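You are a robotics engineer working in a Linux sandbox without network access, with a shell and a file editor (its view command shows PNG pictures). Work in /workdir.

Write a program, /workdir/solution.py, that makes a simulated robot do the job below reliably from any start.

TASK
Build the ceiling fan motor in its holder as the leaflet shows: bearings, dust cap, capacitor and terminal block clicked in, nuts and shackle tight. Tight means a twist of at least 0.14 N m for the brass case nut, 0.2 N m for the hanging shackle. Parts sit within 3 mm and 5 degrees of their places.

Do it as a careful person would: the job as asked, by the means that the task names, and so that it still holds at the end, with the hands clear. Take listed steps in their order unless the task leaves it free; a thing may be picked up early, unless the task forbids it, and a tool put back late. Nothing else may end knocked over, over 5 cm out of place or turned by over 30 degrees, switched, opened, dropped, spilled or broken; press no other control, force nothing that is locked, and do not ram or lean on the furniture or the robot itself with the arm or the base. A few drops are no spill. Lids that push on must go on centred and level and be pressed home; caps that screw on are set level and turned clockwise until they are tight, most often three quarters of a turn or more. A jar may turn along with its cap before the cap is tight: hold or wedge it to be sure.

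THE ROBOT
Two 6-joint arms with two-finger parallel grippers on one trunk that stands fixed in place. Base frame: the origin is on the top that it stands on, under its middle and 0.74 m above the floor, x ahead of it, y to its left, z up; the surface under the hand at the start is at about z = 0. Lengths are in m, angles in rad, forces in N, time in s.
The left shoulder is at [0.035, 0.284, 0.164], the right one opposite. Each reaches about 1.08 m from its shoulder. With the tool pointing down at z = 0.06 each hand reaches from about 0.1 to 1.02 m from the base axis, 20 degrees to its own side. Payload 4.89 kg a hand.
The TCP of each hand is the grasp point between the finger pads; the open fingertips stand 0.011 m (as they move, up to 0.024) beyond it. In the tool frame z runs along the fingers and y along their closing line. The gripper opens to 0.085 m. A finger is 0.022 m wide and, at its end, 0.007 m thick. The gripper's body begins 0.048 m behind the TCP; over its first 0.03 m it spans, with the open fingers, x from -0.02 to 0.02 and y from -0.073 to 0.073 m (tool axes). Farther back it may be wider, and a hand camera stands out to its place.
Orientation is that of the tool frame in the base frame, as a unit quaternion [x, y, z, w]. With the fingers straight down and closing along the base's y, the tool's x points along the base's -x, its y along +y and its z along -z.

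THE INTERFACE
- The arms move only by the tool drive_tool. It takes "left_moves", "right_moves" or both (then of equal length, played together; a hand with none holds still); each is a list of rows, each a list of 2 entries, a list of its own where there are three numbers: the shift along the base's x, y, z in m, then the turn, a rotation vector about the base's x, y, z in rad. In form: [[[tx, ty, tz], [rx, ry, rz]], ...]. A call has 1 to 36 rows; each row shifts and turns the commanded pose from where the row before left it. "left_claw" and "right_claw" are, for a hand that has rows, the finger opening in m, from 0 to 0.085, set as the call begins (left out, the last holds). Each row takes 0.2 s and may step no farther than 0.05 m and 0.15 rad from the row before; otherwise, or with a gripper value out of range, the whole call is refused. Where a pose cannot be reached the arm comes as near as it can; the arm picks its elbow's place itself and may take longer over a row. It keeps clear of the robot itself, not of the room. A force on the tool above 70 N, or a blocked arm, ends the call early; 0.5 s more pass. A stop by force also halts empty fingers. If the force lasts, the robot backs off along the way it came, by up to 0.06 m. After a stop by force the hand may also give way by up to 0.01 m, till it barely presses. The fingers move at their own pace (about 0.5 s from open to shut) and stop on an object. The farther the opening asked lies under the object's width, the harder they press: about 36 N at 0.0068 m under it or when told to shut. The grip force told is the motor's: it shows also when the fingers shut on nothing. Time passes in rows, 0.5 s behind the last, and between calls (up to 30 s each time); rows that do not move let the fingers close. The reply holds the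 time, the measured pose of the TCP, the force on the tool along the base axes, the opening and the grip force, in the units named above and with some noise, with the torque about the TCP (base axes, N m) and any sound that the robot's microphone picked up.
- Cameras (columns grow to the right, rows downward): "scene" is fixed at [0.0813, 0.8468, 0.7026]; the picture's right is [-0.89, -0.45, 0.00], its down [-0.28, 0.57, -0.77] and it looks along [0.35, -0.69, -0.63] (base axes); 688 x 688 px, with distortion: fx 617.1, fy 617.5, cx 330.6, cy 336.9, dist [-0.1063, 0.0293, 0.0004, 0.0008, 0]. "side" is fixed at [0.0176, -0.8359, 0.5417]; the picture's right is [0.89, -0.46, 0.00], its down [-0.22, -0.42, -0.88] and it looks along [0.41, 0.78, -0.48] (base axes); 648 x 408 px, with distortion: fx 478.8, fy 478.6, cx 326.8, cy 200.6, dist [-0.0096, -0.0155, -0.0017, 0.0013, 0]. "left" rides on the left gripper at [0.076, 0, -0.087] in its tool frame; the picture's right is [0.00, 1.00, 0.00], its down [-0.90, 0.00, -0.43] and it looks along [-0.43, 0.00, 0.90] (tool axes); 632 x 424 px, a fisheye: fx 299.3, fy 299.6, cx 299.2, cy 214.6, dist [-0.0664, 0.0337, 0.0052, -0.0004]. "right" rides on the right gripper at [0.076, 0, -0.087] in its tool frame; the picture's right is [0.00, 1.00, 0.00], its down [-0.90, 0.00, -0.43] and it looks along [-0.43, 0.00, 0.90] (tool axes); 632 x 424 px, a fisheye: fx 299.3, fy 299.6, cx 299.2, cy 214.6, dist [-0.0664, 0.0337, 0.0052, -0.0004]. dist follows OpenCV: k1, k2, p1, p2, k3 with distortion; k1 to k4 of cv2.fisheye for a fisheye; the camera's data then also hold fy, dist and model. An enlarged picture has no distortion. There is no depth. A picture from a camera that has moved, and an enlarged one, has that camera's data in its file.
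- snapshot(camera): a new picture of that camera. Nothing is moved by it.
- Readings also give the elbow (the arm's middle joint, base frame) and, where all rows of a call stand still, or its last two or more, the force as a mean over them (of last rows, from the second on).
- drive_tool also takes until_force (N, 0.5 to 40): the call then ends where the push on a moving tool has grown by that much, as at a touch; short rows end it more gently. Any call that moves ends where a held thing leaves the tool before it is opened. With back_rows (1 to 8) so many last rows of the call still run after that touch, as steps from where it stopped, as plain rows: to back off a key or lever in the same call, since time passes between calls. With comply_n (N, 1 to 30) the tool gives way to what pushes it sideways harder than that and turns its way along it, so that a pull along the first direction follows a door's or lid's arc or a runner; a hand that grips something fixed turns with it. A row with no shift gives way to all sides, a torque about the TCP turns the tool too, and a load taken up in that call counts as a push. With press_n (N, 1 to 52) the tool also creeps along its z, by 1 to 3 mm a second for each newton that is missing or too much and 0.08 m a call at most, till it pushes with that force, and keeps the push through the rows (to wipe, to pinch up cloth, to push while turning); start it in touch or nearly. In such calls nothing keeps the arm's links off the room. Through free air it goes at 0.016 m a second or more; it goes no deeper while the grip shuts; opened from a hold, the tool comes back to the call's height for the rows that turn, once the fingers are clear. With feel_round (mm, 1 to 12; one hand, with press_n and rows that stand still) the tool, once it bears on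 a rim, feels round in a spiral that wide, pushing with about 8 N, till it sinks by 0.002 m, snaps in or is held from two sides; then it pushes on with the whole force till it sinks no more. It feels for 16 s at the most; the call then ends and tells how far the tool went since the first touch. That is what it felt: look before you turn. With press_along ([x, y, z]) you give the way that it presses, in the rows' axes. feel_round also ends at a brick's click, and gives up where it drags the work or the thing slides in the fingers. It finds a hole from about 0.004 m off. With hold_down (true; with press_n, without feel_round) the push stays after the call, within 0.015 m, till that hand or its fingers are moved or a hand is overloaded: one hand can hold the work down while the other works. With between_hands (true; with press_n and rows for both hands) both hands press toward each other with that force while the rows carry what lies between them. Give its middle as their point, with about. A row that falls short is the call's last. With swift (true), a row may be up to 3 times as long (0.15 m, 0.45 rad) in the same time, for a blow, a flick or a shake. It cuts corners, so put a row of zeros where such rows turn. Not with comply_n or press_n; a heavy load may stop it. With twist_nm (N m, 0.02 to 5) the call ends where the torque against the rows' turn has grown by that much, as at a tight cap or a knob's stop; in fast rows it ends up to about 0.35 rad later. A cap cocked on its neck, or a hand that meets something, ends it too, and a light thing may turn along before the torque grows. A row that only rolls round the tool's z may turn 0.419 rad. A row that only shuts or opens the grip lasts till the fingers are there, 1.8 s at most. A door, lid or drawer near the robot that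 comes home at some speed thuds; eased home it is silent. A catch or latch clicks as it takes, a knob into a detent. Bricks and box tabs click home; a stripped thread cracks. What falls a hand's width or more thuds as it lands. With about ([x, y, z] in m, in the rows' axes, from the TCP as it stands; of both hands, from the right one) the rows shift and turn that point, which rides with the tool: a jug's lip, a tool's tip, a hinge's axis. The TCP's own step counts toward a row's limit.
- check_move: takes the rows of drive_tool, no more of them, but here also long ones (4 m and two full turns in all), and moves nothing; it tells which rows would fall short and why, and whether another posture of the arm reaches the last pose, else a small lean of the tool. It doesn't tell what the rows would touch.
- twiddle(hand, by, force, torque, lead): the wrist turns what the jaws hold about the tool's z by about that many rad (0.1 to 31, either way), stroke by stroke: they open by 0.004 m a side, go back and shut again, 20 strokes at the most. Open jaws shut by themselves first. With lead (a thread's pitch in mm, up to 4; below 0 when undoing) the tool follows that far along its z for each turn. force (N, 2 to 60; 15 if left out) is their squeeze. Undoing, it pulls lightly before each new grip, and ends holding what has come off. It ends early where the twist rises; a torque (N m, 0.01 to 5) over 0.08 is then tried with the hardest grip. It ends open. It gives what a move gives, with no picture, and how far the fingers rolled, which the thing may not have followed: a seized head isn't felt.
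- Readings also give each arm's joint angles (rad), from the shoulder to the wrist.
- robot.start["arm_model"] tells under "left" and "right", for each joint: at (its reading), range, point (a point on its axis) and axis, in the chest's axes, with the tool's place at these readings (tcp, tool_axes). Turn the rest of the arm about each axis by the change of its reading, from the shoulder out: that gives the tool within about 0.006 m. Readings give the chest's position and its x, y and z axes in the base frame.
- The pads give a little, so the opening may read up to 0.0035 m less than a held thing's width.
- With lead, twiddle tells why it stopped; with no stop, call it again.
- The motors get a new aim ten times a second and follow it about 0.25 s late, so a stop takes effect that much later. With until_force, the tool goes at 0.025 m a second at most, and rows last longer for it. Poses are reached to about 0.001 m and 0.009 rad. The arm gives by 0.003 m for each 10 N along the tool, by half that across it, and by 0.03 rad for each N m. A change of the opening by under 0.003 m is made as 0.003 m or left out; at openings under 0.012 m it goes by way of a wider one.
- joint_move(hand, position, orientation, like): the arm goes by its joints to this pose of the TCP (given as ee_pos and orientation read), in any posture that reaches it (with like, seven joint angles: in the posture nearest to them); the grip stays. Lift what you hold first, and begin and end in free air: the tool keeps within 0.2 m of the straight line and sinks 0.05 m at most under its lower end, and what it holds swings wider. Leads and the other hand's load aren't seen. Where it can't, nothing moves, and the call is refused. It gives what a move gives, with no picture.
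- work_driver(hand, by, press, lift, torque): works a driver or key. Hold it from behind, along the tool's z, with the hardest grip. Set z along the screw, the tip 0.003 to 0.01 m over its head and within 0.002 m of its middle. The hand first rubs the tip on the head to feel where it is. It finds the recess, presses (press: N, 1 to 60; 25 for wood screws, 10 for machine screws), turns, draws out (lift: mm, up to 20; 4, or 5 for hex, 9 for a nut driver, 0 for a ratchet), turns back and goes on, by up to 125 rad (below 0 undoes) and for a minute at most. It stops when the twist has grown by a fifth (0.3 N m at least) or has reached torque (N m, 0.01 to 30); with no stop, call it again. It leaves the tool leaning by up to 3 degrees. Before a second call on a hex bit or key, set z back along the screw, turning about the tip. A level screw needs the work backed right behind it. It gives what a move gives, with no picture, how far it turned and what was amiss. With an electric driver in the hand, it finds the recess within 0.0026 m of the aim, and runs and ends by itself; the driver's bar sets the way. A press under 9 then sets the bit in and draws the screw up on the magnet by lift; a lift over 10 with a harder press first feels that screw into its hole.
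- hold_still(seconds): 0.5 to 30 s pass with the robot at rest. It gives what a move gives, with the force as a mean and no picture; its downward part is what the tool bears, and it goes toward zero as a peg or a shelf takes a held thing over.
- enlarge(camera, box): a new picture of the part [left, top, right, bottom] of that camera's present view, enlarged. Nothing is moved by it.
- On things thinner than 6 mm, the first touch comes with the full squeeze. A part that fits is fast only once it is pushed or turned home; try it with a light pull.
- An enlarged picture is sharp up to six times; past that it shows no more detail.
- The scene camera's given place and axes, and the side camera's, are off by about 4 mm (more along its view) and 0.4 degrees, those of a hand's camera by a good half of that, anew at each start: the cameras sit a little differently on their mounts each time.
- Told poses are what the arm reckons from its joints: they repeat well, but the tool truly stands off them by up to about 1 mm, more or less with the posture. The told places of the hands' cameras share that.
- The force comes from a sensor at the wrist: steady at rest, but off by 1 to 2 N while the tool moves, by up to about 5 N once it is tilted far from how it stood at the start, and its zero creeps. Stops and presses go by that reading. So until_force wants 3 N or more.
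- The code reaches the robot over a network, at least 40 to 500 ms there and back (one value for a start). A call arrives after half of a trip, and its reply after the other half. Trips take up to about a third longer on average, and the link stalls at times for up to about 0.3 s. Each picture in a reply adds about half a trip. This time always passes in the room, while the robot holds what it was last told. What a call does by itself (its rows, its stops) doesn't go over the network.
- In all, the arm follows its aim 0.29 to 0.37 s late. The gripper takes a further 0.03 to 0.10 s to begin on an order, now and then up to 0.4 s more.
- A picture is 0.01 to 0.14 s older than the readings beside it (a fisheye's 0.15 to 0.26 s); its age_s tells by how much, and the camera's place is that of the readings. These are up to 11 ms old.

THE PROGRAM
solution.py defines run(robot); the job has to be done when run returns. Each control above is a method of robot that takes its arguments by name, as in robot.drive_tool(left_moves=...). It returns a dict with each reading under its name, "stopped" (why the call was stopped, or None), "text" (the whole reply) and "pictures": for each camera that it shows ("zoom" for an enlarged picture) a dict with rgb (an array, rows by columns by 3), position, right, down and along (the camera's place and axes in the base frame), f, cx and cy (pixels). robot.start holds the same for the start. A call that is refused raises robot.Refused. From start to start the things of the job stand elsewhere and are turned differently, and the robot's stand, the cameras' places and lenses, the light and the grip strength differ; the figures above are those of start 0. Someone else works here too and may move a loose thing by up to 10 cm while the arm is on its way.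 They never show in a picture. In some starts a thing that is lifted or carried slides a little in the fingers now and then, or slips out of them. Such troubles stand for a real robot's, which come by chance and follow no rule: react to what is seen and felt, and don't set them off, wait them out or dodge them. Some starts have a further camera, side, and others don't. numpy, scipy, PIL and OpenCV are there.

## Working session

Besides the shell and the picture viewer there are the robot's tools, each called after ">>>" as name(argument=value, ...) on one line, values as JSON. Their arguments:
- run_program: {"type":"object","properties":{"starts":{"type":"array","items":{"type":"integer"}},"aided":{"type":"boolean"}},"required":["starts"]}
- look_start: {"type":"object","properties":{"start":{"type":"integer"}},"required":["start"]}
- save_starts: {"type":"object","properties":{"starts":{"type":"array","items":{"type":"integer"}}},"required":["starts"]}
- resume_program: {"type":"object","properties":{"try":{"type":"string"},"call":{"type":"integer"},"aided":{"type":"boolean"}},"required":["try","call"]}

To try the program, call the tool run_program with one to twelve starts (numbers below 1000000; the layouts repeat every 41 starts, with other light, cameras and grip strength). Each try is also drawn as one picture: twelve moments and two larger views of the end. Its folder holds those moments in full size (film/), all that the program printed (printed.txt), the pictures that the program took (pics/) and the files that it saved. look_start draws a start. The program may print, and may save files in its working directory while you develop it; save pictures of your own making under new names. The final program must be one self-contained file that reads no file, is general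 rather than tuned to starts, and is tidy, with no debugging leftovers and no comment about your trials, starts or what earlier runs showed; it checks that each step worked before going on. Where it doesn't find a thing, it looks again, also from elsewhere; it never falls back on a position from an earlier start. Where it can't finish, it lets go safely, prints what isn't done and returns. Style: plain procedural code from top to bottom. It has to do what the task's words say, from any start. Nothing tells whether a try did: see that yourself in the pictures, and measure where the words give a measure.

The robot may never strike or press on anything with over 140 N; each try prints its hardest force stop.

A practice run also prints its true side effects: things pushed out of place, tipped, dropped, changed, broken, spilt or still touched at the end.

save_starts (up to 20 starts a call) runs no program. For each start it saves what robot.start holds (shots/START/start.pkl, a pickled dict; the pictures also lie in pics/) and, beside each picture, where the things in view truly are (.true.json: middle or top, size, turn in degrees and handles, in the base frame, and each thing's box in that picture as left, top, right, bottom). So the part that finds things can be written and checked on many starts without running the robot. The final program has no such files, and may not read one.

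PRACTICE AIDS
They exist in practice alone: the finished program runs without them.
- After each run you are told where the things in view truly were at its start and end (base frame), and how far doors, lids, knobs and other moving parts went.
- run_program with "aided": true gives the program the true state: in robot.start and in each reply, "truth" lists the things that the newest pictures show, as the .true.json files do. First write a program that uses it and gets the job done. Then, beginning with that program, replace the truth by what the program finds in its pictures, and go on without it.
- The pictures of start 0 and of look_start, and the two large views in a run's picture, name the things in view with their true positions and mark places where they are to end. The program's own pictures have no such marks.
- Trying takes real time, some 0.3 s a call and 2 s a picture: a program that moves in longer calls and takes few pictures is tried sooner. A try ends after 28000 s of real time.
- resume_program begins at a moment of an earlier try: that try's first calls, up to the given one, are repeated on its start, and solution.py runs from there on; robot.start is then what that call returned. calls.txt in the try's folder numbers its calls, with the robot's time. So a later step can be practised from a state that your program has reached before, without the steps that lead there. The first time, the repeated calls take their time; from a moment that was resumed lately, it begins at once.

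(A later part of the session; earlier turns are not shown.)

```bash
cd /workdir && cat src/90_job.py
```

```text
# ---------------------------------------------------------------- the job

PARTS = ['red bearing', 'rotor ring', 'stator', 'spacer', 'cover', 'washer', 'washer', 'washer', 'nut', 'nut', 'nut',
         'blue bearing', 'dust cap', 'carrier plate', 'terminal block', 'capacitor', 'sleeve', 'canopy', 'shackle']


def pocket_in_reach(plate, side, arounds):
    """Tells whether an arm can lean in to the pocket on this side of the carrier plate, with the plate at this pose."""
    out = side * plate[:3, 0]
    poses = [frame(plate[:3, 3] + 0.03 * UP + 0.036 * out, downward(heading(-lean * out), lean)) for lean in (0.6, -0.6)]
    return any(arm_cost(hand, T, hand_boxes(0.04), arounds[hand], 0.09) < 0.3 for hand, T in product(HANDS, poses))


def plan_fit(thing, target):
    """A plan to take the part from where it lies straight onto its target; None if there is none."""
    kind = thing['kind']
    goals = [(0, seat(kind, target, FITS[kind][4], yaw)) for yaw in yaws_for(kind)]
    if kind == 'washer':
        goals += [(1, seat(kind, target, FITS[kind][3] - 0.2, yaw)) for yaw in np.radians(range(0, 360, 5))]
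    if kind == 'carrier plate':
        arounds = {hand: scene(hand, [thing], 0) for hand in HANDS}
        goals = [(sum(3 * (not pocket_in_reach(goal, side, arounds)) for side in (1, -1)), goal) for _, goal in goals]

    def goals_for(hand, grip, around):
        if kind in THREADS:
            return [(3 / (0.1 + sum(window(hand, goal @ grip['G'], grip['width'], around))), goal) for _, goal in goals[::2]]
        return goals

    return plan_grip(thing, goals_for, True)


def burdens(thing):
    """The loose parts that lie or lean on the thing."""
    tree, top = cKDTree(cloud_of(thing)[:, :2]), middle_of(thing)[2]
    return [other for other in neighbours(thing, 0.006) if cloud_of(other)[:, 2].min() > top - 0.004
            and tree.query(middle_of(other)[:2])[0] < 0.012
            or 0.2 < abs(other['T'][2, 2]) < 0.98 and cloud_of(other)[:, 2].max() > cloud_of(thing)[:, 2].max()]


def move_away(thing):
    """Sets a part down where it is free. Tells whether there was a way to."""
    plan = plan_perch(thing) if thing['kind'] == 'washer' else plan_move(thing)
    if plan:
        log('move', thing['kind'], [plan[k] for k in ('hand', 'park', 'lean')], round(plan['cost'], 2), mm(plan['goal'][:3, 3]))
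        W['misses'].append(plan['T'] @ plan['G'])
        pick_up(thing, plan)
        set_down(plan['hand'], plan['goal'])
        W['misses'].pop()
    return plan is not None


def free_up(thing):
    """Moves a part that cannot be fitted as it lies, or else what crowds it. Tells whether there was a way to."""
    perched = thing['kind'] == 'washer' and any(norm(middle_of(thing) - spot) < 0.003 for spot in W['perches'])
    if tilt_of(thing['T']) < 0.1:
        W['awkward'].append(middle_of(thing))
    return (not perched and move_away(thing)
            or any(confirmed(other, other['kind']) and move_away(other) for other in crowd_round(thing))
            or (move_away(thing) if perched else drag_out(thing)))


def bring(kind):
    """Puts the next part of this kind in its place, after clearing it and standing it up if need be. Gives the part."""
    for _ in range(6):
        thing, target = locate(kind), target_for(kind)
        thing['chosen'] = 2
        log('located', kind, DEV['n'] - 1, round(thing['score'], 2), mm(middle_of(thing)), deg(tilt_of(thing['T'])))
        if any(confirmed(other, other['kind']) and any(other is burden for burden in burdens(thing)) and move_away(other)
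               for other in neighbours(thing, 0.006)):
            continue
        plan = plan_fit(thing, target)
        if plan:
            break
        if not free_up(thing):
            thing['chosen'] = -2
            raise Trouble(f'the fingers have no room at the {kind}')
    else:
        raise Trouble(f'the {kind} cannot be stood up')
    hand, yaw = plan['hand'], heading((inverse(target['T']) @ plan['goal'])[:3, 0])
    log('plan', [plan[k] for k in ('hand', 'park', 'lean')], round(plan['cost'], 2), deg(yaw))
    W['misses'].append(plan['T'] @ plan['G'])
    make_way(hand, plan['park'])
    take_aim(hand, seat(kind, target, FITS[kind][1], yaw) @ plan['G'], target)
    pick_up(thing, plan)
    W['heard'] = False
    thing.update(home=seat(kind, target, FITS[kind][5], yaw), hold=seat(kind, target, FITS[kind][4], yaw) @ plan['G'],
                 plan=plan, fast=False, returns=0)
    insert(hand, kind, target, yaw)
    W['misses'].pop()
    checkpoint(kind.split()[0] + '_in')
    return thing


def come_back(thing):
    """Takes the open hand back to where it let go of the part."""
    hand, T = thing['plan']['hand'], thing['hold']
    thing['returns'] += 1
    make_way(hand, thing['plan']['park'])
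    travel(hand, lookouts(hand, T)[1], claw=thing['wide'])
    if thing['kind'] == 'nut' and lower(hand, T, 6) > 0.002:
        raise Trouble('the fingers met something at the nut')


def fit_part(kind):
    """Fits the next part of this kind. If one is in its place already from an attempt before, goes on with that."""
    thing = next((thing for thing in known(kind) if thing.get('loose') and 'home' in thing), None)
    state = 'gone'
    if thing:
        thing['T'] = thing['home']
        state = verdict(thing, close_ups(thing, form_of(thing)['size'] + 0.012))
        log('second look', state)
    if state != 'home' or not thing['fast']:
        if state != 'gone' and (kind in THREADS or kind in CLICKS and (state == 'home' or thing['returns'] < 2)):
            come_back(thing)
        else:
            if thing:
                del thing['home']
            thing = bring(kind)
        make_fast(thing['plan']['hand'], thing)
        if step_back(thing['plan']['hand'], thing) != 'home':
            raise Trouble(f'the {kind} does not sit in its place')
    thing['loose'] = False
    print(f'The {kind} is fitted' + (f", tight at {thing['twist']:.2f} N m." if kind in THREADS else '.'))


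def back_off(hand):
    """Lifts the hand, with what it holds, straight up till it is clear of things. Tells whether it was held back."""
    boxes, around, held = hand_boxes(opening(hand)), scene(hand), W['held'].get(hand)
    W['aim'][hand], load = tool(hand), load_of(hand)
    for height in np.arange(0, 0.2, 0.01):
        T = shifted(W['aim'][hand], height * UP)
        if room_at(T, boxes, around, load) > 0.015 or arm_room(hand, T, boxes, around) is None:
            break
    heavy = held and held['kind'] in ('rotor ring', 'stator')
    return bool(height and (rise(hand, 0.003) or glide(hand, T, 0.004, until_force=25 if heavy else 10)))


def put_back(hand):
    """Sets what the hand holds down where it came from, or else lets it go on whatever is below."""
    thing = W['held'][hand]
    try:
        thing['grip'] = thing['taken']
        place = landing(hand, thing['T'])
        set_down(hand, thing['T'] if place is None else place)
    except Missing:
        raise
    except Trouble:
        lower(hand, shifted(tool(hand), -0.25 * UP), 5, 0.004)
        let_go(hand)
        back_off(hand)


def recover():
    """After a step that went wrong: frees the hands, puts back what they still hold and looks for what they dropped."""
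    for hand in HANDS:
        thing = W['held'].get(hand)
        try:
            if thing:
                holding(hand)
            if back_off(hand) and thing:
                holding(hand)
                let_go(hand)
                back_off(hand)
            elif thing:
                thing.pop('home', None)
                put_back(hand)
        except Missing:
            spot = (tool(hand) @ W['held'].pop(hand)['grip'])[:3, 3]
            set_fingers(hand, thing['wide'])
            back_off(hand)
            if 'home' not in thing or norm((spot - thing['home'][:3, 3])[:2]) > 0.02:
                look_near(thing, spot)


def persist(tries, step, *arguments):
    """Does a step, and does it anew if it goes wrong, or if its pictures give nothing to reckon with."""
    for _ in range(tries):
        try:
            if W['upset']:
                recover()
                checkpoint('recovered')
            W['upset'] = False
            return step(*arguments)
        except (Trouble, ValueError, IndexError) as trouble:
            reason, W['upset'] = str(trouble), True
            print(f'A step went wrong: {reason}.')
            log('TROUBLE', trouble, '' if isinstance(trouble, Trouble) else 'BUG ' + traceback.format_exc())
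    raise Lost(reason)


def survey():
    find_holder()
    add_found(PARTS, survey_pictures())


def survey_again():
    """Finds all loose parts anew."""
    pics = survey_pictures()
    W['things'] = [thing for thing in W['things'] if not thing.get('loose') or 'home' in thing]
    add_found([kind for index, kind in enumerate(PARTS) if len(known(kind)) <= PARTS[:index].count(kind)], pics)


def unfitted():
    return [kind for index, kind in enumerate(PARTS) if len(fitted(kind)) <= PARTS[:index].count(kind)]


def withdraw():
    for hand in HANDS:
        make_way(hand, 0)


def run(robot):
    begin(robot)
    try:
        persist(3, survey)
        for kind in PARTS:
            try:
                persist(4, fit_part, kind)
            except Lost:
                persist(2, survey_again)
                persist(4, fit_part, kind)
    except Lost as reason:
        print(f"Stopped, because {reason}. Not fitted: {', '.join(unfitted())}.")
    else:
        print('The motor is built.')
    try:
        persist(3, withdraw)
    except Lost as reason:
        print(f'The hands are not parked, because {reason}.')
```

```bash
cd /workdir && for d in runs/053_start* runs/056_start* runs/052_start*; do echo "== $d"; awk '/located sleeve/{f=1} /located shackle/{f=0} f' $d/log.txt | grep -E "sleeve|slid to|canopy|gripped" | grep -vE "located|hover|found|look" | cut -c1-190 | head -14; done 2>/dev/null | head -150
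```

```text
== runs/053_start20
== runs/053_start21
[923 2106s] sleeve 1.2 17.9 1.3
[925 2109s] sleeve 1.6 17.7 2.2
[925 2109s] gripped [0.2, 0.3, -0.5] width 17.7 18.8 2.2 [-1.1 -1.   2. ]
[930 2124s] slid to 120.0 [-0.2 -1.7  5.6]
[930 2124s] == checkpoint sleeve_in real 2421s cpu 93s
[936 2130s] sight sleeve p204 0.76 [-0.1, 0.2, 1.6] [0.3, 0.2, -0.0]
[936 2130s] == checkpoint sleeve real 2428s cpu 93s
[940 2137s] inspect canopy -> canopy p206 0.65 [149.1, -50.9, 34.0] moved 2.0 tilt 0.0 
[948 2151s] gripped [-0.3, -0.4, 0.1] width 29.9 29.6 35.9 [ 0.1 -1.4  1.5]
[954 2169s] slid to 95.3 [-0.2 -1.2  2. ]
[954 2169s] == checkpoint canopy_in real 2460s cpu 95s
[960 2176s] sight canopy p212 0.69 [-0.3, -0.0, 1.3] [0.1, -0.1, 0.0]
[960 2176s] == checkpoint canopy real 2467s cpu 95s
== runs/053_start22
[845 2371s] sleeve 1.2 18.0 1.2
[847 2376s] sleeve 1.6 17.7 1.6
[849 2380s] sleeve 2.0 17.7 2.2
[849 2380s] gripped [0.1, -0.0, -0.3] width 17.7 18.8 2.2 [-2.9  1.2  3.5]
[854 2396s] slid to 121.1 [-1.8  2.3  2.8]
[854 2396s] == checkpoint sleeve_in real 2592s cpu 87s
[860 2405s] sight sleeve p181 0.79 [0.3, 0.4, -0.1] [0.6, -0.2, -0.0]
[860 2405s] == checkpoint sleeve real 2599s cpu 87s
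[865 2418s] inspect canopy -> canopy p183 0.66 [267.0, 125.1, 34.0] moved 1.4 tilt 0.0 
[873 2438s] gripped [0.6, 0.0, -0.1] width 29.6 29.6 25.7 [-0.9  0.5 -0.1]
[879 2460s] slid to 95.0 [-2.8  0.6  0.5]
[879 2460s] == checkpoint canopy_in real 2642s cpu 88s
[885 2468s] sight canopy p189 0.66 [0.6, 0.1, 1.1] [-0.2, -0.6, -0.1]
[885 2468s] == checkpoint canopy real 2650s cpu 89s
== runs/053_start23
[877 2362s] sleeve 1.2 18.4 1.3
[879 2366s] sleeve 1.6 18.0 1.9
[879 2366s] gripped [0.5, 0.3, 0.2] width 18.0 18.8 1.9 [-0.6 -2.   0.1]
[884 2383s] slid to 121.6 [-0.6 -1.8  1.4]
[884 2383s] == checkpoint sleeve_in real 2572s cpu 88s
[890 2392s] sight sleeve p189 0.82 [-0.1, 0.4, -0.5] [0.9, 0.2, 0.1]
[890 2392s] == checkpoint sleeve real 2579s cpu 88s
[895 2406s] inspect canopy -> canopy p191 0.72 [151.2, 73.6, 34.0] moved 1.3 tilt 0.0 
[904 2428s] gripped [0.2, 0.2, -0.1] width 28.4 29.6 27.0 [ 0.1 -0.1  0. ]
[909 2446s] slid to 99.8 [-0.8 -0.7 -0.8]
[910 2448s] slid to 99.6 [-1.  -0.7 -0.9]
[910 2448s] == checkpoint canopy_in real 2624s cpu 89s
[916 2456s] sight canopy p197 0.71 [0.6, -0.2, 1.4] [0.1, -0.6, 0.1]
[916 2456s] == checkpoint canopy real 2632s cpu 90s
== runs/053_start24
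[988 2216s] sleeve 1.2 18.5 2.2
[988 2216s] gripped [-0.0, 0.1, -0.2] width 18.5 18.8 2.2 [2.8 1.4 0.2]
[994 2237s] slid to 121.3 [0.3 1.2 0.4]
[994 2237s] == checkpoint sleeve_in real 2531s cpu 97s
[1000 2244s] sight sleeve p212 0.8 [0.7, -0.7, 2.2] [0.0, -0.4, -0.0]
[1000 2244s] == checkpoint sleeve real 2538s cpu 97s
[1004 2253s] inspect canopy -> canopy p214 0.7 [145.5, -22.2, 34.0] moved 2.0 tilt 0.0 
[1012 2271s] gripped [-0.0, -0.2, 0.3] width 29.9 29.6 29.5 [0.4 0.3 0.5]
[1019 2290s] slid to 95.6 [0.7 0.7 0.2]
[1019 2290s] == checkpoint canopy_in real 2579s cpu 99s
[1025 2297s] sight canopy p220 0.71 [0.3, 0.7, 1.7] [-0.2, -0.2, 0.1]
[1025 2297s] == checkpoint canopy real 2585s cpu 99s
== runs/053_start25
[814 2066s] TROUBLE the sleeve has been moved 
[821 2085s] inspect sleeve -> NOT THERE p200 0.81 [548.3, -302.3, 13.5] moved 0.0 tilt 0.0 
[829 2105s] inspect sleeve -> sleeve p203 0.79 [527.1, -376.0, 13.5] moved 0.7 tilt 0.0 
[838 2128s] sleeve 1.2 18.5 2.5
[838 2128s] gripped [-0.2, -0.6, 0.1] width 18.5 18.8 2.5 [ 1.7 -0.8 -1.2]
[843 2146s] slid to 121.8 [ 1.5 -1.9 -2. ]
[843 2146s] == checkpoint sleeve_in real 2205s cpu 110s
[849 2154s] sight sleeve p209 0.8 [0.4, 0.1, -0.1] [0.2, 0.3, 0.1]
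[849 2154s] == checkpoint sleeve real 2213s cpu 110s
[853 2162s] inspect canopy -> canopy p211 0.66 [103.3, 65.3, 34.0] moved 1.4 tilt 0.0 
[861 2179s] gripped [-0.2, -0.2, 0.4] width 28.7 29.6 42.2 [-2.6 -0.4  0.7]
[868 2200s] slid to 95.7 [-1.8 -1.7 -0.2]
[868 2200s] == checkpoint canopy_in real 2256s cpu 112s
[874 2208s] sight canopy p217 0.65 [0.3, 0.4, 0.9] [0.5, -0.1, -0.0]
== runs/053_start26
== runs/053_start27
[858 2318s] sleeve 1.2 18.0 1.1
[860 2322s] sleeve 1.6 17.5 2.3
[860 2322s] gripped [-0.0, 0.5, 0.1] width 17.5 18.8 2.3 [ 1.4 -1.1  0.7]
[865 2338s] slid to 121.8 [-0.5 -0.6 -0.5]
[865 2338s] == checkpoint sleeve_in real 2357s cpu 167s
[871 2346s] sight sleeve p212 0.78 [0.3, -0.0, -0.2] [1.1, 0.6, 0.0]
[871 2346s] == checkpoint sleeve real 2365s cpu 167s
[875 2354s] inspect canopy -> canopy p214 0.68 [173.7, -4.1, 34.0] moved 1.3 tilt 0.0 
[883 2373s] gripped [-0.1, 0.0, -0.1] width 28.8 29.6 39.6 [3.  2.  3.8]
[890 2396s] slid to 94.5 [ 0.3 -0.2  0.5]
[890 2396s] == checkpoint canopy_in real 2410s cpu 169s
[896 2404s] sight canopy p220 0.69 [0.4, -0.0, 1.1] [0.1, -0.4, 0.0]
[896 2404s] == checkpoint canopy real 2418s cpu 169s
== runs/053_start28
[858 2126s] sleeve 1.2 18.0 1.4
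[860 2130s] sleeve 1.6 18.0 2.0
[860 2130s] gripped [-0.2, -0.0, -0.0] width 18.0 18.8 2.0 [0.1 0.2 0.3]
[865 2145s] slid to 121.7 [-0.1 -0.1 -0.2]
[865 2145s] == checkpoint sleeve_in real 2401s cpu 91s
[871 2153s] sight sleeve p185 0.79 [0.5, 0.3, -0.2] [0.1, 0.4, 0.1]
[871 2153s] == checkpoint sleeve real 2408s cpu 91s
[876 2164s] inspect canopy -> canopy p187 0.7 [176.0, 159.1, 34.0] moved 1.1 tilt 0.0 
[884 2181s] gripped [0.5, -0.2, 0.2] width 30.0 29.6 28.5 [-0.2 -0.1  0.5]
[890 2200s] slid to 94.9 [-0.1  0.   2. ]
[890 2200s] == checkpoint canopy_in real 2449s cpu 92s
[896 2207s] sight canopy p193 0.69 [0.3, -0.1, 1.0] [-0.6, -0.4, -0.1]
[896 2207s] == checkpoint canopy real 2457s cpu 93s
== runs/053_start29
[981 2732s] sleeve 1.2 18.0 3.0
[981 2732s] gripped [-0.2, 0.3, 0.6] width 18.0 18.8 3.0 [ 0.2 -0.7 -2.2]
[986 2748s] slid to 121.7 [ 0.7  0.5 -1.6]
[986 2748s] == checkpoint sleeve_in real 2993s cpu 158s
[992 2756s] sight sleeve p238 0.79 [0.4, -0.1, -0.1] [0.1, 0.1, 0.0]
[992 2756s] == checkpoint sleeve real 3004s cpu 158s
[996 2763s] inspect canopy -> canopy p240 0.68 [174.1, -132.7, 34.0] moved 1.5 tilt 0.0 
[1004 2781s] gripped [-0.1, -0.2, -0.0] width 28.8 29.6 43.9 [ 0.3  0.7 -1.7]
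[1010 2802s] slid to 95.3 [-0.4 -0.3 -0.9]
[1010 2802s] == checkpoint canopy_in real 3047s cpu 159s
[1016 2811s] sight canopy p246 0.71 [0.3, -0.0, 1.5] [0.0, -0.3, -0.0]
[1016 2811s] == checkpoint canopy real 3056s cpu 160s
== runs/053_start30
[779 2010s] sleeve 1.2 18.0 2.5
[779 2010s] gripped [-0.1, 0.2, 0.6] width 18.0 18.8 2.5 [-1.5  0.3 -0.6]
[784 2024s] slid to 122.2 [-1.1  0.8  0. ]
[784 2024s] == checkpoint sleeve_in real 2208s cpu 86s
[790 2032s] sight sleeve p183 0.82 [0.1, -0.3, -0.2] [0.1, -0.2, -0.1]
[790 2032s] == checkpoint sleeve real 2217s cpu 86s
[794 2039s] inspect canopy -> canopy p185 0.66 [230.2, 83.4, 34.0] moved 1.5 tilt 0.0 
[803 2058s] gripped [-0.6, -0.1, -0.8] width 28.8 29.6 41.7 [-0.3  0.4  0.9]
[809 2078s] slid to 94.7 [ 0.  -0.2  0.1]
[809 2078s] == checkpoint canopy_in real 2260s cpu 88s
[815 2085s] sight canopy p191 0.71 [0.4, 0.2, 1.5] [0.1, -0.3, -0.1]
[815 2085s] == checkpoint canopy real 2269s cpu 89s
== runs/053_start31
[873 2262s] sleeve 1.2 18.4 0.7
[875 2266s] sleeve 1.6 17.9 2.3
[875 2266s] gripped [0.3, 0.3, 0.2] width 17.9 18.8 2.3 [ 1.1 -0.3  1.8]
[881 2284s] slid to 159.5 [-0.8 -2.1 -0.6]
[882 2288s] slid to 121.4 [-1.3 -2.2  5.7]
[882 2288s] == checkpoint sleeve_in real 2599s cpu 85s
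[888 2297s] sight sleeve p187 0.81 [0.2, 0.2, -0.2] [-0.0, 0.3, -0.1]
[888 2297s] == checkpoint sleeve real 2608s cpu 85s
[892 2304s] inspect canopy -> canopy p189 0.7 [205.8, 83.5, 34.0] moved 1.4 tilt 0.0 
[900 2321s] gripped [-0.1, -0.4, -0.2] width 28.8 29.6 33.7 [-0.1  0.   0.8]
[906 2341s] slid to 95.3 [-0.9 -0.6  0.7]
[906 2341s] == checkpoint canopy_in real 2646s cpu 87s
[912 2350s] sight canopy p195 0.68 [0.8, -0.3, 1.2] [0.1, -0.8, 0.0]
[912 2350s] == checkpoint canopy real 2654s cpu 87s
== runs/056_start32
[778 1792s] sleeve 1.2 18.3 1.7
[780 1795s] sleeve 1.6 18.0 1.2
[782 1798s] sleeve 2.0 18.0 0.7
[782 1798s] gripped [-0.4, -0.5, 0.3] width 18.0 18.8 0.7 [-0.4  0.3 -1.1]
[787 1812s] slid to 119.5 [-0.9 -0.3 -0.7]
[787 1812s] == checkpoint sleeve_in real 2057s cpu 101s
```

```bash
cd /workdir && for d in runs/05[36]_start*; do echo -n "$(basename $d): "; awk '/located sleeve/{f=1} /located canopy/{f=0} f' $d/log.txt | grep -E "in hand|sight sleeve|slid to|gripped" | sed -E 's/^\[[0-9]+ [0-9]+s\] //; s/gripped \[[^]]*\] //' | tr '\n' '|' | cut -c1-330; echo; done; echo; sed -n '/located sleeve/,/sight sleeve/p' runs/056_start32/log.txt | cut -c1-220
```

```text
053_start20: 
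053_start21: width 17.7 18.8 2.2 [-1.1 -1.   2. ]|in hand p203 0.86 (0.87, 39, [0.4, 0.2, 0.3], [-0.1, 0.0, -0.1]) (0.86, 40, [2.1, 0.2, -2.1], [-0.1, 0.1, -0.1])|slid to 120.0 [-0.2 -1.7  5.6]|sight sleeve p204 0.76 [-0.1, 0.2, 1.6] [0.3, 0.2, -0.0]|

053_start22: width 17.7 18.8 2.2 [-2.9  1.2  3.5]|in hand p180 0.81 (0.81, 32, [0.0, 0.1, 0.0], [-0.0, 0.0, -0.0]) (0.82, 33, [-2.3, 0.1, 2.0], [-0.3, -4.5, -0.3])|slid to 121.1 [-1.8  2.3  2.8]|sight sleeve p181 0.79 [0.3, 0.4, -0.1] [0.6, -0.2, -0.0]|

053_start23: width 18.0 18.8 1.9 [-0.6 -2.   0.1]|in hand p188 0.83 (0.82, 37, [0.2, 0.1, 0.2], [-0.0, 0.0, -0.0]) (0.83, 37, [1.9, 0.1, -2.2], [-0.1, 0.5, -0.1])|slid to 121.6 [-0.6 -1.8  1.4]|sight sleeve p189 0.82 [-0.1, 0.4, -0.5] [0.9, 0.2, 0.1]|

053_start24: width 18.5 18.8 2.2 [2.8 1.4 0.2]|in hand p211 0.83 (0.88, 48, [0.1, 0.5, 0.1], [-0.0, 0.0, -0.0]) (0.87, 50, [-4.0, 0.4, 5.2], [-0.1, -1.8, -0.2])|slid to 121.3 [0.3 1.2 0.4]|sight sleeve p212 0.8 [0.7, -0.7, 2.2] [0.0, -0.4, -0.0]|

053_start25: width 18.5 18.8 2.5 [ 1.7 -0.8 -1.2]|in hand p208 0.87 (0.85, 38, [0.3, -0.0, 0.2], [0.1, 0.0, 0.1]) (0.84, 39, [2.0, -0.1, -2.2], [0.1, 0.2, 0.1])|slid to 121.8 [ 1.5 -1.9 -2. ]|sight sleeve p209 0.8 [0.4, 0.1, -0.1] [0.2, 0.3, 0.1]|

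053_start26: 
053_start27: width 17.5 18.8 2.3 [ 1.4 -1.1  0.7]|in hand p211 0.75 (0.8, 33, [0.3, -0.3, 0.3], [0.1, 0.0, 0.1]) (0.8, 33, [0.4, -0.3, 0.3], [0.1, 0.2, 0.1])|slid to 121.8 [-0.5 -0.6 -0.5]|sight sleeve p212 0.78 [0.3, -0.0, -0.2] [1.1, 0.6, 0.0]|

053_start28: width 18.0 18.8 2.0 [0.1 0.2 0.3]|in hand p184 0.79 (0.8, 36, [0.2, -0.2, 0.2], [-0.0, -0.0, -0.0]) (0.76, 35, [-5.5, -0.1, 8.4], [0.0, -0.3, 0.0])|slid to 121.7 [-0.1 -0.1 -0.2]|sight sleeve p185 0.79 [0.5, 0.3, -0.2] [0.1, 0.4, 0.1]|

053_start29: width 18.0 18.8 3.0 [ 0.2 -0.7 -2.2]|in hand p237 0.65 (0.79, 31, [0.5, 0.5, 0.4], [-0.1, 0.0, -0.1]) (0.79, 32, [2.2, 0.5, -2.0], [-0.2, -0.0, -0.1])|slid to 121.7 [ 0.7  0.5 -1.6]|sight sleeve p238 0.79 [0.4, -0.1, -0.1] [0.1, 0.1, 0.0]|

053_start30: width 18.0 18.8 2.5 [-1.5  0.3 -0.6]|in hand p182 0.75 (0.77, 33, [0.1, 0.4, 0.1], [0.2, 0.0, 0.2]) (0.76, 33, [-1.5, 0.4, 2.6], [0.5, 0.0, 0.4])|slid to 122.2 [-1.1  0.8  0. ]|sight sleeve p183 0.82 [0.1, -0.3, -0.2] [0.1, -0.2, -0.1]|

053_start31: width 17.9 18.8 2.3 [ 1.1 -0.3  1.8]|in hand p186 0.78 (0.76, 31, [0.2, 0.3, 0.2], [-0.2, 0.0, -0.1]) (0.79, 34, [-3.8, 0.4, 4.6], [-0.8, -4.5, -0.7])|slid to 159.5 [-0.8 -2.1 -0.6]|slid to 121.4 [-1.3 -2.2  5.7]|sight sleeve p187 0.81 [0.2, 0.2, -0.2] [-0.0, 0.3, -0.1]|

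056_start32: width 18.0 18.8 0.7 [-0.4  0.3 -1.1]|in hand p184 0.16 (0.25, 2, [-0.3, -1.0, -0.2], [0.0, 0.0, 0.0]) (0.56, 11, [-8.6, 1.1, 5.9], [0.3, 4.8, 0.2])|slid to 119.5 [-0.9 -0.3 -0.7]|sight sleeve p185 0.55 [0.3, 0.4, -0.4] [0.4, -0.7, -0.0]|

056_start33: 
056_start34: width 18.0 18.8 3.1 [-0.8 -0.1 -0.6]|in hand p184 0.83 (0.82, 32, [0.3, -0.2, 0.2], [0.2, 0.0, 0.1]) (0.83, 34, [2.0, -0.3, -2.1], [0.3, 0.6, 0.3])|slid to 121.9 [ 0.2 -0.6  1.3]|sight sleeve p185 0.8 [0.6, -0.2, 0.4] [-0.1, 0.2, -0.1]|

056_start35: width 17.7 18.8 2.4 [ 0.3 -0.4  0.9]|in hand p197 0.82 (0.83, 35, [0.0, -0.1, 0.0], [-0.1, 0.0, -0.0]) (0.84, 36, [-2.1, -0.0, 2.2], [-0.5, -3.1, -0.4])|slid to 122.1 [ 0.4 -0.7  0.5]|sight sleeve p198 0.8 [0.3, -0.1, 0.3] [0.2, -0.4, 0.0]|

056_start36: width 17.9 18.8 2.7 [-0.4  0.5  0.1]|in hand p195 0.8 (0.81, 34, [-0.1, 0.2, -0.1], [0.0, 0.0, 0.0]) (0.79, 36, [-1.7, 0.2, 2.5], [0.0, 0.3, 0.0])|slid to 120.1 [-0.1 -0.8  3.4]|sight sleeve p196 0.8 [0.0, 0.3, -1.1] [-0.2, -0.1, -0.0]|

056_start37: width 18.3 18.8 2.4 [ 1.  -1.9  0.3]|in hand p212 0.85 (0.87, 39, [0.0, 0.2, 0.0], [0.1, 0.0, 0.0]) (0.86, 39, [-1.6, 0.2, 2.5], [0.1, -0.0, 0.1])|slid to 121.5 [-1.  -0.7  1. ]|sight sleeve p213 0.78 [0.5, -0.2, -0.1] [0.2, 0.1, 0.1]|

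056_start38: width 17.9 18.8 2.3 [-1.4 -0.1  0.4]|in hand p189 0.77 (0.82, 36, [0.2, -0.4, 0.2], [0.1, -0.0, 0.1]) (0.84, 37, [-0.5, -0.1, -0.3], [-0.5, -4.3, -0.5])|slid to 121.8 [-0.9  1.   1.1]|sight sleeve p190 0.81 [0.4, 0.2, -0.9] [0.5, 0.0, 0.0]|

056_start39: width 17.6 18.8 2.5 [ 1.2 -0.9 -0.2]|in hand p184 0.83 (0.85, 38, [-0.0, 0.2, -0.0], [0.0, -0.0, 0.0]) (0.85, 39, [-0.0, 0.3, 0.0], [0.1, -0.3, 0.1])|slid to 121.2 [1.3 2.  4.5]|sight sleeve p185 0.76 [0.4, 0.2, 0.2] [0.1, 0.3, 0.0]|

056_start40: width 17.5 18.8 2.4 [-0.6  1.   0.2]|in hand p174 0.81 (0.84, 31, [-0.2, 0.1, -0.1], [0.1, 0.0, 0.1]) (0.83, 31, [-1.9, 0.1, 2.4], [0.1, -0.1, 0.1])|slid to 175.1 [-1.5  1.3 -0.5]|slid to 121.0 [-1.9  1.4  5.7]|sight sleeve p175 0.78 [-0.3, 0.5, -1.0] [0.3, 0.7, 0.1]|

056_start61: width 17.7 18.8 2.1 [ 0.4 -0.8  0.3]|in hand p188 0.81 (0.83, 35, [0.4, -0.0, 0.3], [0.2, 0.0, 0.2]) (0.88, 38, [-0.1, 0.1, -0.1], [-0.0, -2.8, -0.0])|slid to 120.9 [ 0.5 -0.6 -0.1]|sight sleeve p189 0.81 [0.1, 0.2, -0.1] [-0.1, -0.0, 0.1]|

056_start65: width 17.9 18.8 2.9 [0.6 1.2 0. ]|in hand p203 0.81 (0.81, 40, [-0.0, -0.0, -0.0], [0.1, 0.0, 0.2]) (0.88, 46, [-4.1, 0.2, 5.6], [-0.2, -1.4, -0.3])|slid to 121.6 [ 2.1 -3.   1.8]|sight sleeve p204 0.81 [-0.1, -0.5, 0.7] [0.4, -0.0, 0.1]|

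056_start67: width 18.0 18.8 2.0 [ 0.6 -1.8 -0.3]|in hand p179 0.87 (0.87, 36, [0.0, 0.2, 0.0], [0.0, 0.0, 0.0]) (0.86, 38, [-3.3, 0.3, 5.0], [0.1, -0.4, 0.1])|slid to 121.0 [-2.1  0.7  4. ]|sight sleeve p180 0.81 [-0.2, 0.1, 0.1] [0.3, 0.3, 0.0]|


[769 1775s] located sleeve 179 0.77 [284.1, -417.6, 13.5] 0.0
[769 1775s] plan ['right', 0, 40] 1.11 -30.0
[773 1780s] sight shaft p181 0.82 [-0.2, 0.5, 0.3] [0.1, 0.2, 0.1]
[775 1785s] hover sleeve p183 [0.86 0.86] here [0.4, 0.1, 0.2] [0.0, -0.0, 0.0] best [0.4, 0.1, 0.2]
[778 1792s] sleeve 1.2 18.3 1.7
[780 1795s]    drive_tool {'right_claw': 0.0172} -> ['stopped in row 4 (right hand): the held thing left the tool; the commanded pose is now the measured one'] [291.4, -416.7, 34.5] F [-0.5, 0.1, -0.6] M [0.0, 0.1, 0.02]
[780 1795s] sleeve 1.6 18.0 1.2
[782 1798s]    drive_tool {'right_claw': 0.016800000000000002} -> ['stopped in row 4 (right hand): the held thing left the tool; the commanded pose is now the measured one'] [291.5, -416.6, 34.7] F [-0.4, 0.3, -1.1] M [-
[782 1798s] sleeve 2.0 18.0 0.7
[782 1798s] gripped [-0.4, -0.5, 0.3] width 18.0 18.8 0.7 [-0.4  0.3 -1.1]
[785 1804s] in hand p184 0.16 (0.25, 2, [-0.3, -1.0, -0.2], [0.0, 0.0, 0.0]) (0.56, 11, [-8.6, 1.1, 5.9], [0.3, 4.8, 0.2])
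[787 1812s] slid to 119.5 [-0.9 -0.3 -0.7]
[787 1812s] == checkpoint sleeve_in real 2057s cpu 101s
[793 1818s] sight sleeve p185 0.55 [0.3, 0.4, -0.4] [0.4, -0.7, -0.0]
```

```bash
cd /workdir && cat src/10_arm.py | sed -n 1,60p; cat src/40_move.py
```

```text
from itertools import product

import cv2
import numpy as np
from scipy.ndimage import map_coordinates, maximum_filter
from scipy.spatial import cKDTree
from scipy.spatial.transform import Rotation

MM = 0.001
UP = np.array([0., 0., 1.])
HANDS = ('right', 'left')
OTHER = {'left': 'right', 'right': 'left'}
MIRROR = {'left': np.array([1., -1., 1.]), 'right': np.ones(3)}
SHOULDER = np.array([0.06, -0.42, 0.164])
JOINT_LOW = np.array([-2.9, -1.6, 0.2, -1.1, 0.45, -2.95])
JOINT_HIGH = np.array([2.9, 1.9, 2.8, 4.7, 2.7, 2.95])
CAMERA_AT = np.array([0.0757, 0., -0.087])
CAMERA_AXES = Rotation.from_euler('zy', [90, -25.5], degrees=True).as_matrix()
STILL = [[0, 0, 0], [0, 0, 0]]

W = {}


class Trouble(Exception):
    """A step did not work."""


class Missing(Trouble):
    """A part is not where it was thought to be."""


class Lost(Exception):
    """The job cannot be finished."""


# ---------------------------------------------------------------- geometry

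def rot(v):
    return cv2.Rodrigues(np.asarray(v, float))[0]


def rotvec(R):
    return Rotation.from_matrix(R).as_rotvec()


def norm(v):
    return np.linalg.norm(v, axis=-1)


def unit(v):
    v = np.asarray(v, float)
    return v / (norm(v)[..., None] + 1e-12)


def cross(a, b):
    return np.array([a[1] * b[2] - a[2] * b[1], a[2] * b[0] - a[0] * b[2], a[0] * b[1] - a[1] * b[0]])


def level(angle):
    return np.array([np.cos(angle), np.sin(angle), 0.])


# ---------------------------------------------------------------- keeping clear of things

NEUTRAL = np.array([0.25, -0.05, 1.62, 1.57, 1.571, 0.25])
PARKS = [np.array([q1, -0.2, 1.7, 1.5, 1.571, 0.]) for q1 in (-0.5, -1.5, 0.)]
TRUNK = np.array([(0, 0, z, 0.052) for z in np.arange(0, 0.2, 0.03)] + [(-0.02, 0, z, 0.04) for z in np.arange(0.2, 0.7, 0.05)])
CORNERS = np.array([(i, j, k) for i in (0, 1) for j in (0, 1) for k in (0, 1)])


def box_corners(boxes):
    return boxes[:, CORNERS, [0, 1, 2]]


def surroundings():
    """Points on the leaflet and over the neighbour's things."""
    slope = [(LEAFLET_FOOT + s * (LEAFLET_TOP[0] - LEAFLET_FOOT), s * LEAFLET_TOP[1]) for s in np.linspace(0, 1, 32)]
    points = [(x, y, z) for x, z in slope for y in np.linspace(-LEAFLET_HALF, LEAFLET_HALF, 44)]
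    points += [(x, y, z) for x0, z in slope[::2] for x in np.arange(x0, WALL, 0.02) for y in (-LEAFLET_HALF, LEAFLET_HALF)]
    points += [(x, BENCH_SIDES[1] + y, z) for x in np.arange(-0.12, WALL, 0.015)
               for y, z in ((0.02, 0.015), (0.035, 0.03), (0.055, 0.04), (0.08, 0.05), (0.11, 0.06), (0.15, 0.06))]
    return np.array(points) + W['case']['T'][:3, 3]


def arm_balls(hand, q):
    T, balls = arm_at(hand, q)
    fist = [(0, 0, -0.13, 0.06), (0.075, 0, -0.1, 0.04), (0, 0.035, -0.06, 0.05), (0, -0.035, -0.06, 0.05), (0, 0, -0.01, 0.06)]
    return np.vstack([balls, np.c_[moved(T, np.array(fist)[:, :3]), np.array(fist)[:, 3]]])


def scene(hand, without=(), park=None):
    """What the hand has to keep clear of, with the other arm where it is or at a parking place."""
    other = OTHER[hand]
    clouds = [cloud_of(thing) for thing in W['things'] if not any(thing is gone for gone in (*without, *W['held'].values()))]
    points = np.vstack(clouds + [W['surroundings']])
    return dict(points=np.ascontiguousarray(points.T, np.float32), tree=cKDTree(points, balanced_tree=False),
                balls=np.vstack([arm_balls(other, joints_of(other) if park is None else PARKS[park]), TRUNK]))


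def hand_gap(T, boxes, points, most):
    """The room, up to most, between the hand and the points (3 rows). All but the pads need 2 mm more."""
    back = inverse(T).astype(np.float32)
    local = back[:3, :3] @ points + back[:3, 3:]
    x, y, z = local
    near = (abs(y) < boxes[:, 1, 1].max() + most) & (z < 0.025 + most) & (z > -0.16 - most)
    near &= (abs(x) < 0.021 + most) | ((z < most - 0.079) & (abs(x - 0.0215) < 0.08 + most))
    gaps = box_gaps(boxes, local[:, near].T).min(1, initial=most + 0.002)
    return min(gaps[:2].min(), gaps[2:].min() - 0.002)


def arm_room(hand, T, boxes, around, q=None):
    """The room that the arm has to spare at this pose against itself, the other arm and the wall; None if it has none."""
    q = joints_for(hand, T) if q is None else q
    if q is None:
        return None
    balls = arm_at(hand, q)[1]
    others = around['balls']
    fist = (box_gaps(boxes, moved(inverse(T), others[:, :3])) - others[:, 3]).min()
    ahead = moved(T, box_corners(boxes))[..., 0]
    reach = max((balls[:, 0] + balls[:, 3]).max() + 0.01, ahead[4:].max() + 0.006, ahead[:4].max())
    room = min(own_gap(T, balls, boxes) - 0.022, min(fist, ball_gap(balls[4:], others)) - 0.025, W['wall'] - reach,
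               (balls[20:, 2] - balls[20:, 3]).min() - 0.015,
               (around['tree'].query(balls[20:, :3], distance_upper_bound=0.1)[0] - balls[20:, 3]).min() - 0.01)
    return room if room >= 0 else None


def room_at(T, boxes, around, load=None, most=0.025):
    """The room, up to most, between the things and the hand with its load (points in the tool's frame)."""
    heights = moved(T, box_corners(boxes))[..., 2].min(1)
    room = min(hand_gap(T, boxes, around['points'], most), heights[2:].min() + 0.003, heights[:2].min() + 0.01)
    if load is not None:
        points = moved(T, load)
        room = min(room, around['tree'].query(points, distance_upper_bound=most)[0].min(), points[:, 2].min())
    return room


# ---------------------------------------------------------------- moving

def call(name, **arguments):
    try:
        reply = getattr(W['robot'], name)(**arguments)
    except W['robot'].Refused as refusal:
        raise Trouble(f'{name} was refused: {refusal}')
    if 'left_ee_pos' in reply:
        W['reading'], W['pictured'] = reply, {}
        W['heard'] = W['heard'] or 'snap' in reply['text'] or 'click' in reply['text']
    return reply


def tool(hand):
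    """The tool's pose: from its camera's place if a picture has just been taken, which is the steadier, else as read."""
    reading = W['reading']
    read = frame(reading[hand + '_ee_pos'] + np.mean(W['misread'][hand], 0),
                 Rotation.from_quat(reading[hand + '_orientation']).as_matrix())
    return shifted(W['pictured'].get(hand, read), W['offset'][hand])


def joints_of(hand):
    q = np.array(W['reading'][hand + '_joint angles'])
    return np.delete(q, 2)


def opening(hand):
    return W['reading'][hand + '_width']


def grip_force(hand):
    return W['reading'][hand + '_grasp_force']


def force_on(hand):
    return np.array(W['reading'][hand + '_ft_force'])


def apart(A, B):
    """The distance and the angle between two poses."""
    return norm(B[:3, 3] - A[:3, 3]), norm(rotvec(B[:3, :3] @ A[:3, :3].T))


def straight(A, B, step=0.03):
    turn = rotvec(B[:3, :3] @ A[:3, :3].T)
    count = int(max(norm(B[:3, 3] - A[:3, 3]) / step, norm(turn) / min(0.12, 12 * step))) + 1
    return [shifted(turned(A, s * turn), s * (B[:3, 3] - A[:3, 3])) for s in np.arange(1, count + 1) / count]


def rows_for(poses):
    return [[(B[:3, 3] - A[:3, 3]).tolist(), rotvec(B[:3, :3] @ A[:3, :3].T).tolist()] for A, B in zip(poses, poses[1:])]


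def drive(hand, poses, claw=None, wait=0, **options):
    """Drives the tool through the poses and then waits some rows. Tells why it stopped short, if it did."""
    poses = [W['aim'][hand], *poses]
    rows = rows_for(poses) + [STILL] * wait
    if claw is not None:
        options[hand + '_claw'] = float(np.clip(claw, 0, 0.085))
    for first in range(0, len(rows), 36):
        stopped = call('drive_tool', **{hand + '_moves': rows[first:first + 36]}, **options)['stopped']
        if stopped or apart(tool(hand), poses[:first + 37][-1])[0] > 0.01:
            break
    W['aim'][hand] = poses[-1]
    off, askew = apart(W['aim'][hand], tool(hand))
    if stopped and 'left the tool' in stopped and hand in W['held']:
        W['held'][hand]['slipped'] = True
    if stopped or 'press_n' in options or (off > 0.004 or askew > 0.04):
        W['aim'][hand] = tool(hand)
    return stopped


def glide(hand, T, step=0.02, **options):
    """Drives the tool straight to the pose. Empty fingers that spring back after a press do not stop it."""
    stopped = drive(hand, straight(W['aim'][hand], T, step), **options)
    if stopped and 'left the tool' in stopped and hand not in W['held']:
        stopped = drive(hand, straight(W['aim'][hand], T, step), **options)
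    return stopped


def settle(hand, T, step=0.01):
    """Corrects the tool's pose in free air if it is read clearly off."""
    if apart(tool(hand), T)[0] > 0.0008:
        W['aim'][hand] = tool(hand)
        glide(hand, T, step, wait=1)


def by_joints(hand, stops):
    """Poses through the stops with all joints turning evenly; None if out of reach."""
    poses = []
    for A, B in zip(stops, stops[1:]):
        a, b = joints_for(hand, A), joints_for(hand, B)
        if a is None or b is None:
            return None
        count = int(max(np.abs(b - a).max() / 0.1, *(np.array(apart(A, B)) / (0.03, 0.1)))) + 1
        corners = [A] + [arm_at(hand, a + (b - a) * s)[0] for s in np.arange(1, count) / count] + [B]
        poses += [T for C, D in zip(corners, corners[1:]) for T in straight(C, D, 0.042)]
    return poses


def load_of(hand):
    thing = W['held'].get(hand)
    return thing and moved(thing['grip'], thinned(form_of(thing)['cloud'], 200))


def wander(hand, A, B, free):
    """Poses from A to B, found by growing trees of postures from both ends till they meet; None if they do not."""
    def extend(tree, goal):
        way = tree[np.argmin(norm(np.array([way[-1] for way in tree]) - goal))]
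        for q in np.linspace(way[-1], goal, int(np.abs(goal - way[-1]).max() / 0.04) + 2)[1:]:
            if not free(arm_at(hand, q)[0]):
                break
            way = way + [q]
            tree.append(way)
        return way

    ends, random = [joints_for(hand, T) for T in (A, B)], np.random.default_rng(0)
    trees = [[[q]] for q in ends]
    for turn in range(1000):
        near = random.choice([NEUTRAL, trees[turn % 2][random.integers(len(trees[turn % 2]))][-1]])
        way = extend(trees[turn % 2], near + random.normal(0, random.choice([0.15, 0.5]), 6))
        back = extend(trees[1 - turn % 2], way[-1])
        if np.allclose(way[-1], back[-1]):
            postures = (way + back[-2::-1])[::-1 if turn % 2 else 1]
            return by_joints(hand, [A] + [arm_at(hand, q)[0] for q in postures[1:-1]] + [B])
    return None


def ease_off(hand, A, boxes, around, load):
    """A short way from the present pose A to one where the arm has room again; empty if there is none."""
    q, least = joints_of(hand), min(0.01, room_at(A, boxes, around, load) - 0.001)
    for share, height, goal in product((0.02, 0.05, 0.1, 0.2, 0.3, 0.4), (0, 0.05), (NEUTRAL, *PARKS)):
        above, T = shifted(A, height * UP), shifted(arm_at(hand, q + share * (goal - q))[0], height * UP)
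        poses = straight(A, above, 0.01) + straight(above, T, 0.01)
        if arm_room(hand, T, boxes, around) and all(room_at(P, boxes, around, load) >= least for P in poses):
            return poses
    return []


def route(hand, A, B, boxes, around, load=None):
    """A clear way from the present pose A to B, over the top of things where need be, or None."""
    def clear(poses, least):
        fine = [T for C, D in zip(poses, poses[1:]) for T in straight(C, D, 0.022)]
        return all(arm_room(hand, T, boxes, around) is not None and room_at(T, boxes, around, load) >= least
                   for T in fine[::-1] if not np.allclose(T, B))

    def free(T):
        ways = np.array([norm((T - end)[:3, 3]) for end in (A, B)])
        return (T[2, 2] < -0.3 and (arm_room(hand, T, boxes, around) or 0) > min(0.006, *(0.04 * ways))
                and room_at(T, boxes, around, load) >= min(0.02, *(ends + 0.2 * ways)))

    def raised(T, z):
        return shifted(T, max(0., z - T[2, 3]) * UP)

    if joints_for(hand, B) is None:
        return None
    if arm_room(hand, A, boxes, around) is None:
        first = ease_off(hand, A, boxes, around, load)
        rest = first and route(hand, first[-1], B, boxes, around, load)
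        return first + rest if rest else None
    ends = [room_at(T, boxes, around, load) - 0.002 for T in (A, B)]
    roll = joints_of(hand)[5]
    middles = [arm_at(hand, np.r_[q1, NEUTRAL[1:5], turn])[0] for turn in (roll, 0) for q1 in (NEUTRAL[0], -0.3, 0.8)]
    for middle in [None] + middles:
        for height in (0, 0.1, 0.16, 0.22, 0.28, 0.34):
            stops = [raised(A, height)] + [middle] * (middle is not None) + [raised(B, height)]
            across = by_joints(hand, stops)
            if across is None:
                continue
            least = min(0.018, *ends) if apart(A, B)[0] < 0.12 and height == 0 else 0.018
            if clear(stops[:1] + across, least) and clear([A, stops[0]], min(0.01, ends[0])) and clear([B, stops[-1]], min(0.01, ends[1])):
                return straight(A, stops[0]) * int(height > A[2, 3]) + across + straight(stops[-1], B) * int(height > B[2, 3])
    return wander(hand, A, B, free) if arm_room(hand, B, boxes, around) is not None else None


def travel(hand, T, claw=None, wait=1):
    """Takes the hand, with what it holds, through free air to the pose. It sets its fingers as soon as there is room to."""
    start, around, load = W['aim'][hand], scene(hand), load_of(hand)
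    widths = [opening(hand)] + [claw] * (claw is not None)
    swept, final = hand_boxes(max(widths), min(widths)), hand_boxes(widths[-1])
    poses = route(hand, start, T, final if room_at(start, swept, around) > 0.003 else swept, around, load)
    if poses is None or room_at(T, final, around, load) < -0.001:
        raise Trouble(f'no clear way for the {hand} hand')
    W['parked'][hand], stopped = None, None
    if np.ptp(widths) > 0.005:
        poses = [start] + poses
        first = next((i for i, P in enumerate(poses) if room_at(P, swept, around) > 0.003), 0)
        stopped = first and drive(hand, poses[1:first + 1])
        poses = poses[first:first + 1] * 2 + poses[first:]
    stopped = stopped or drive(hand, poses, claw, wait)
    if stopped or apart(tool(hand), T)[0] > 0.004:
        raise Trouble(f'the {hand} hand stopped on its way: {stopped}')


def first_free(hand, poses):
    """Takes the open hand to the first of the poses that it can get to. Tells whether there was one."""
    boxes, around = hand_boxes(0.085), scene(hand)
    for T in poses:
        if (arm_room(hand, T, boxes, around) or 0) > 0.005 and room_at(T, boxes, around) > 0.02 and route(hand, W['aim'][hand], T, boxes, around):
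            travel(hand, T, claw=0.085)
            return True
    return False


def make_way(hand, park):
    """Parks the other arm, so that this one can work."""
    other = OTHER[hand]
    if W['parked'][other] != park:
        if W['parked'][hand] is None and not W['held'].get(hand):
            travel(hand, arm_at(hand, PARKS[0])[0], wait=0)
            W['parked'][hand] = 0
        travel(other, arm_at(other, PARKS[park])[0], wait=0)
        W['parked'][other] = park


# ---------------------------------------------------------------- the hands' cameras

def camera_frame(picture):
    return frame(picture['position'], Rotation.from_matrix(np.c_[picture['right'], picture['down'], picture['along']]).as_matrix())


def note_camera(hand, picture):
    """Learns from a picture's data where the tool stands, and how far off its readings are."""
    W['pictured'][hand] = camera_frame(picture) @ inverse(frame(CAMERA_AT, CAMERA_AXES))
    W['misread'][hand].append(W['pictured'][hand][:3, 3] - W['reading'][hand + '_ee_pos'])
    aim, T = W['aim'].get(hand, tool(hand)), tool(hand)
    W['aim'][hand] = shifted(turned(aim, 0.4 * rotvec(T[:3, :3] @ aim[:3, :3].T)), 0.4 * (T - aim)[:3, 3])


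def place_camera(pic):
    """Sets where the picture was taken from, with the camera's mount as it is known now."""
    T = shifted(pic['told'] @ W['mount'][pic['hand']], W['offset'][pic['hand']])
    pic.update(eye=T[:3, 3], axes=T[:3, :3].T)


def hand_faces(hand):
    boxes = hand_boxes(opening(hand))[:9]
    faces = [brick(*(box.T.ravel() / MM), 'any')[0] for box in boxes]
    quads = [np.stack([g, np.roll(g, -1, 1), np.roll(g, (-1, -1), (0, 1)), np.roll(g, -1, 0)], 2)[:3] for g in faces]
    return moved(tool(hand), np.reshape(quads, (-1, 4, 3)))


def photo(hand, point, size):
    """An enlarged picture of what lies within size of the point."""
    lens = W['lens'][hand]
    v = moved(inverse(tool(hand) @ frame(CAMERA_AT, CAMERA_AXES) @ W['mount'][hand]), np.asarray(point))
    angle = np.arctan2(norm(v[:2]), v[2])
    uv = unit(v[:2]) * lens['f'] * angle * np.polyval([*lens['dist'][::-1], 1], angle ** 2) + (lens['cx'], lens['cy'])
    half = int(np.clip(lens['f'] * np.arctan2(size, norm(v)), 50, 170))
    u, v = np.clip(uv.round(), half, np.array(lens['rgb'].shape[1::-1]) - half).astype(int).tolist()
    picture = call('enlarge', camera=hand, box=[u - half, v - half, u + half, v + half])['pictures']['zoom']
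    note_camera(hand, picture)
    W['taken'] += 1
    pic = dict(rgb=np.ascontiguousarray(picture['rgb']), told=camera_frame(picture), f=float(picture['f']), hand=hand,
               centre=np.array([picture['cx'], picture['cy']], float), screens=[hand_faces(hand)], number=W['taken'])
    place_camera(pic)
    return pic


def view_pose(R, point, distance, slant):
    """The pose with axes R from which the camera sees the point at that angle from the fingers' direction."""
    return frame(point - R @ (CAMERA_AT + distance * np.array([-np.sin(slant), 0, np.cos(slant)])), R)


def set_mount(hand, mount, pics):
    W['mount'][hand] = mount
    for pic in pics:
        place_camera(pic)


def fit_mount(hand, mount, pics):
    """Fits how the camera sits on its mount, from a first guess on, to pictures of the case: (match, mount, case)."""
    form, case = W['shapes']['case'], W['case']['T']
    prior = np.diag(np.array([8 * MM, 8 * MM, 0.2 * MM, 0.001, 0.001, 0.02] + [3 * MM] * 3 + [0.006] * 3) ** -2.)
    drift = np.r_[np.zeros(6), mount[:3, 3], np.zeros(3)]
    set_mount(hand, mount, pics)
    for reach in (None, 1.5, 1., 0.7, 0.5, 0.35, 0.25, 0.25):
        rows, middle = [], moved(case, form['middle'])
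        for pic in pics:
            if reach is None:
                shift = search(form, [case], [pic], 0.015)[0][1][:3, 3] - case[:3, 3]
                way = unit(np.cross(middle - pic['eye'], pic['axes'][:2]))
                points, offset, weight = np.array([middle] * 2), way @ shift, np.full(2, 0.02)
            else:
                points, way, offset, weight = edge_offsets(form, case, pic, reach * MM)
            rows.append(np.c_[way, np.cross(points - middle, way), -way @ pic['axes'].T,
                              -np.cross(points - pic['eye'], way) @ pic['axes'].T, offset, weight])
        rows, free = np.vstack(rows), np.arange(12) if reach else [0, 1, 6, 7]
        step = np.zeros(12)
        step[free] = robust_step(rows[:, free], rows[:, 12], rows[:, 13], (reach or 8) * MM, prior[free][:, free], drift[free])
        drift += step
        case = shifted(turned(case, step[3:6], middle), step[:3])
        set_mount(hand, W['mount'][hand] @ frame(step[6:9], rot(step[9:])), pics)
    return match(form, case, pics, alone=False), W['mount'][hand], case


def measure_mount(hand, pics):
    """Finds how the camera sits on its mount, trying several depths along its view. Gives the pose of the case."""
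    fits = [fit_mount(hand, frame(depth * MM * UP), pics) for depth in (-9, -6, -3, 0, 3, 6, 9)]
    score, mount, case = max(fits, key=lambda item: item[0])
    log('mount', hand, [round(item[0], 2) for item in fits], mm(mount[:3, 3]), deg(rotvec(mount[:3, :3])))
    if score < 0.55:
        raise Trouble(f'the {hand} camera does not make out the case')
    set_mount(hand, mount, pics)
    return case
```

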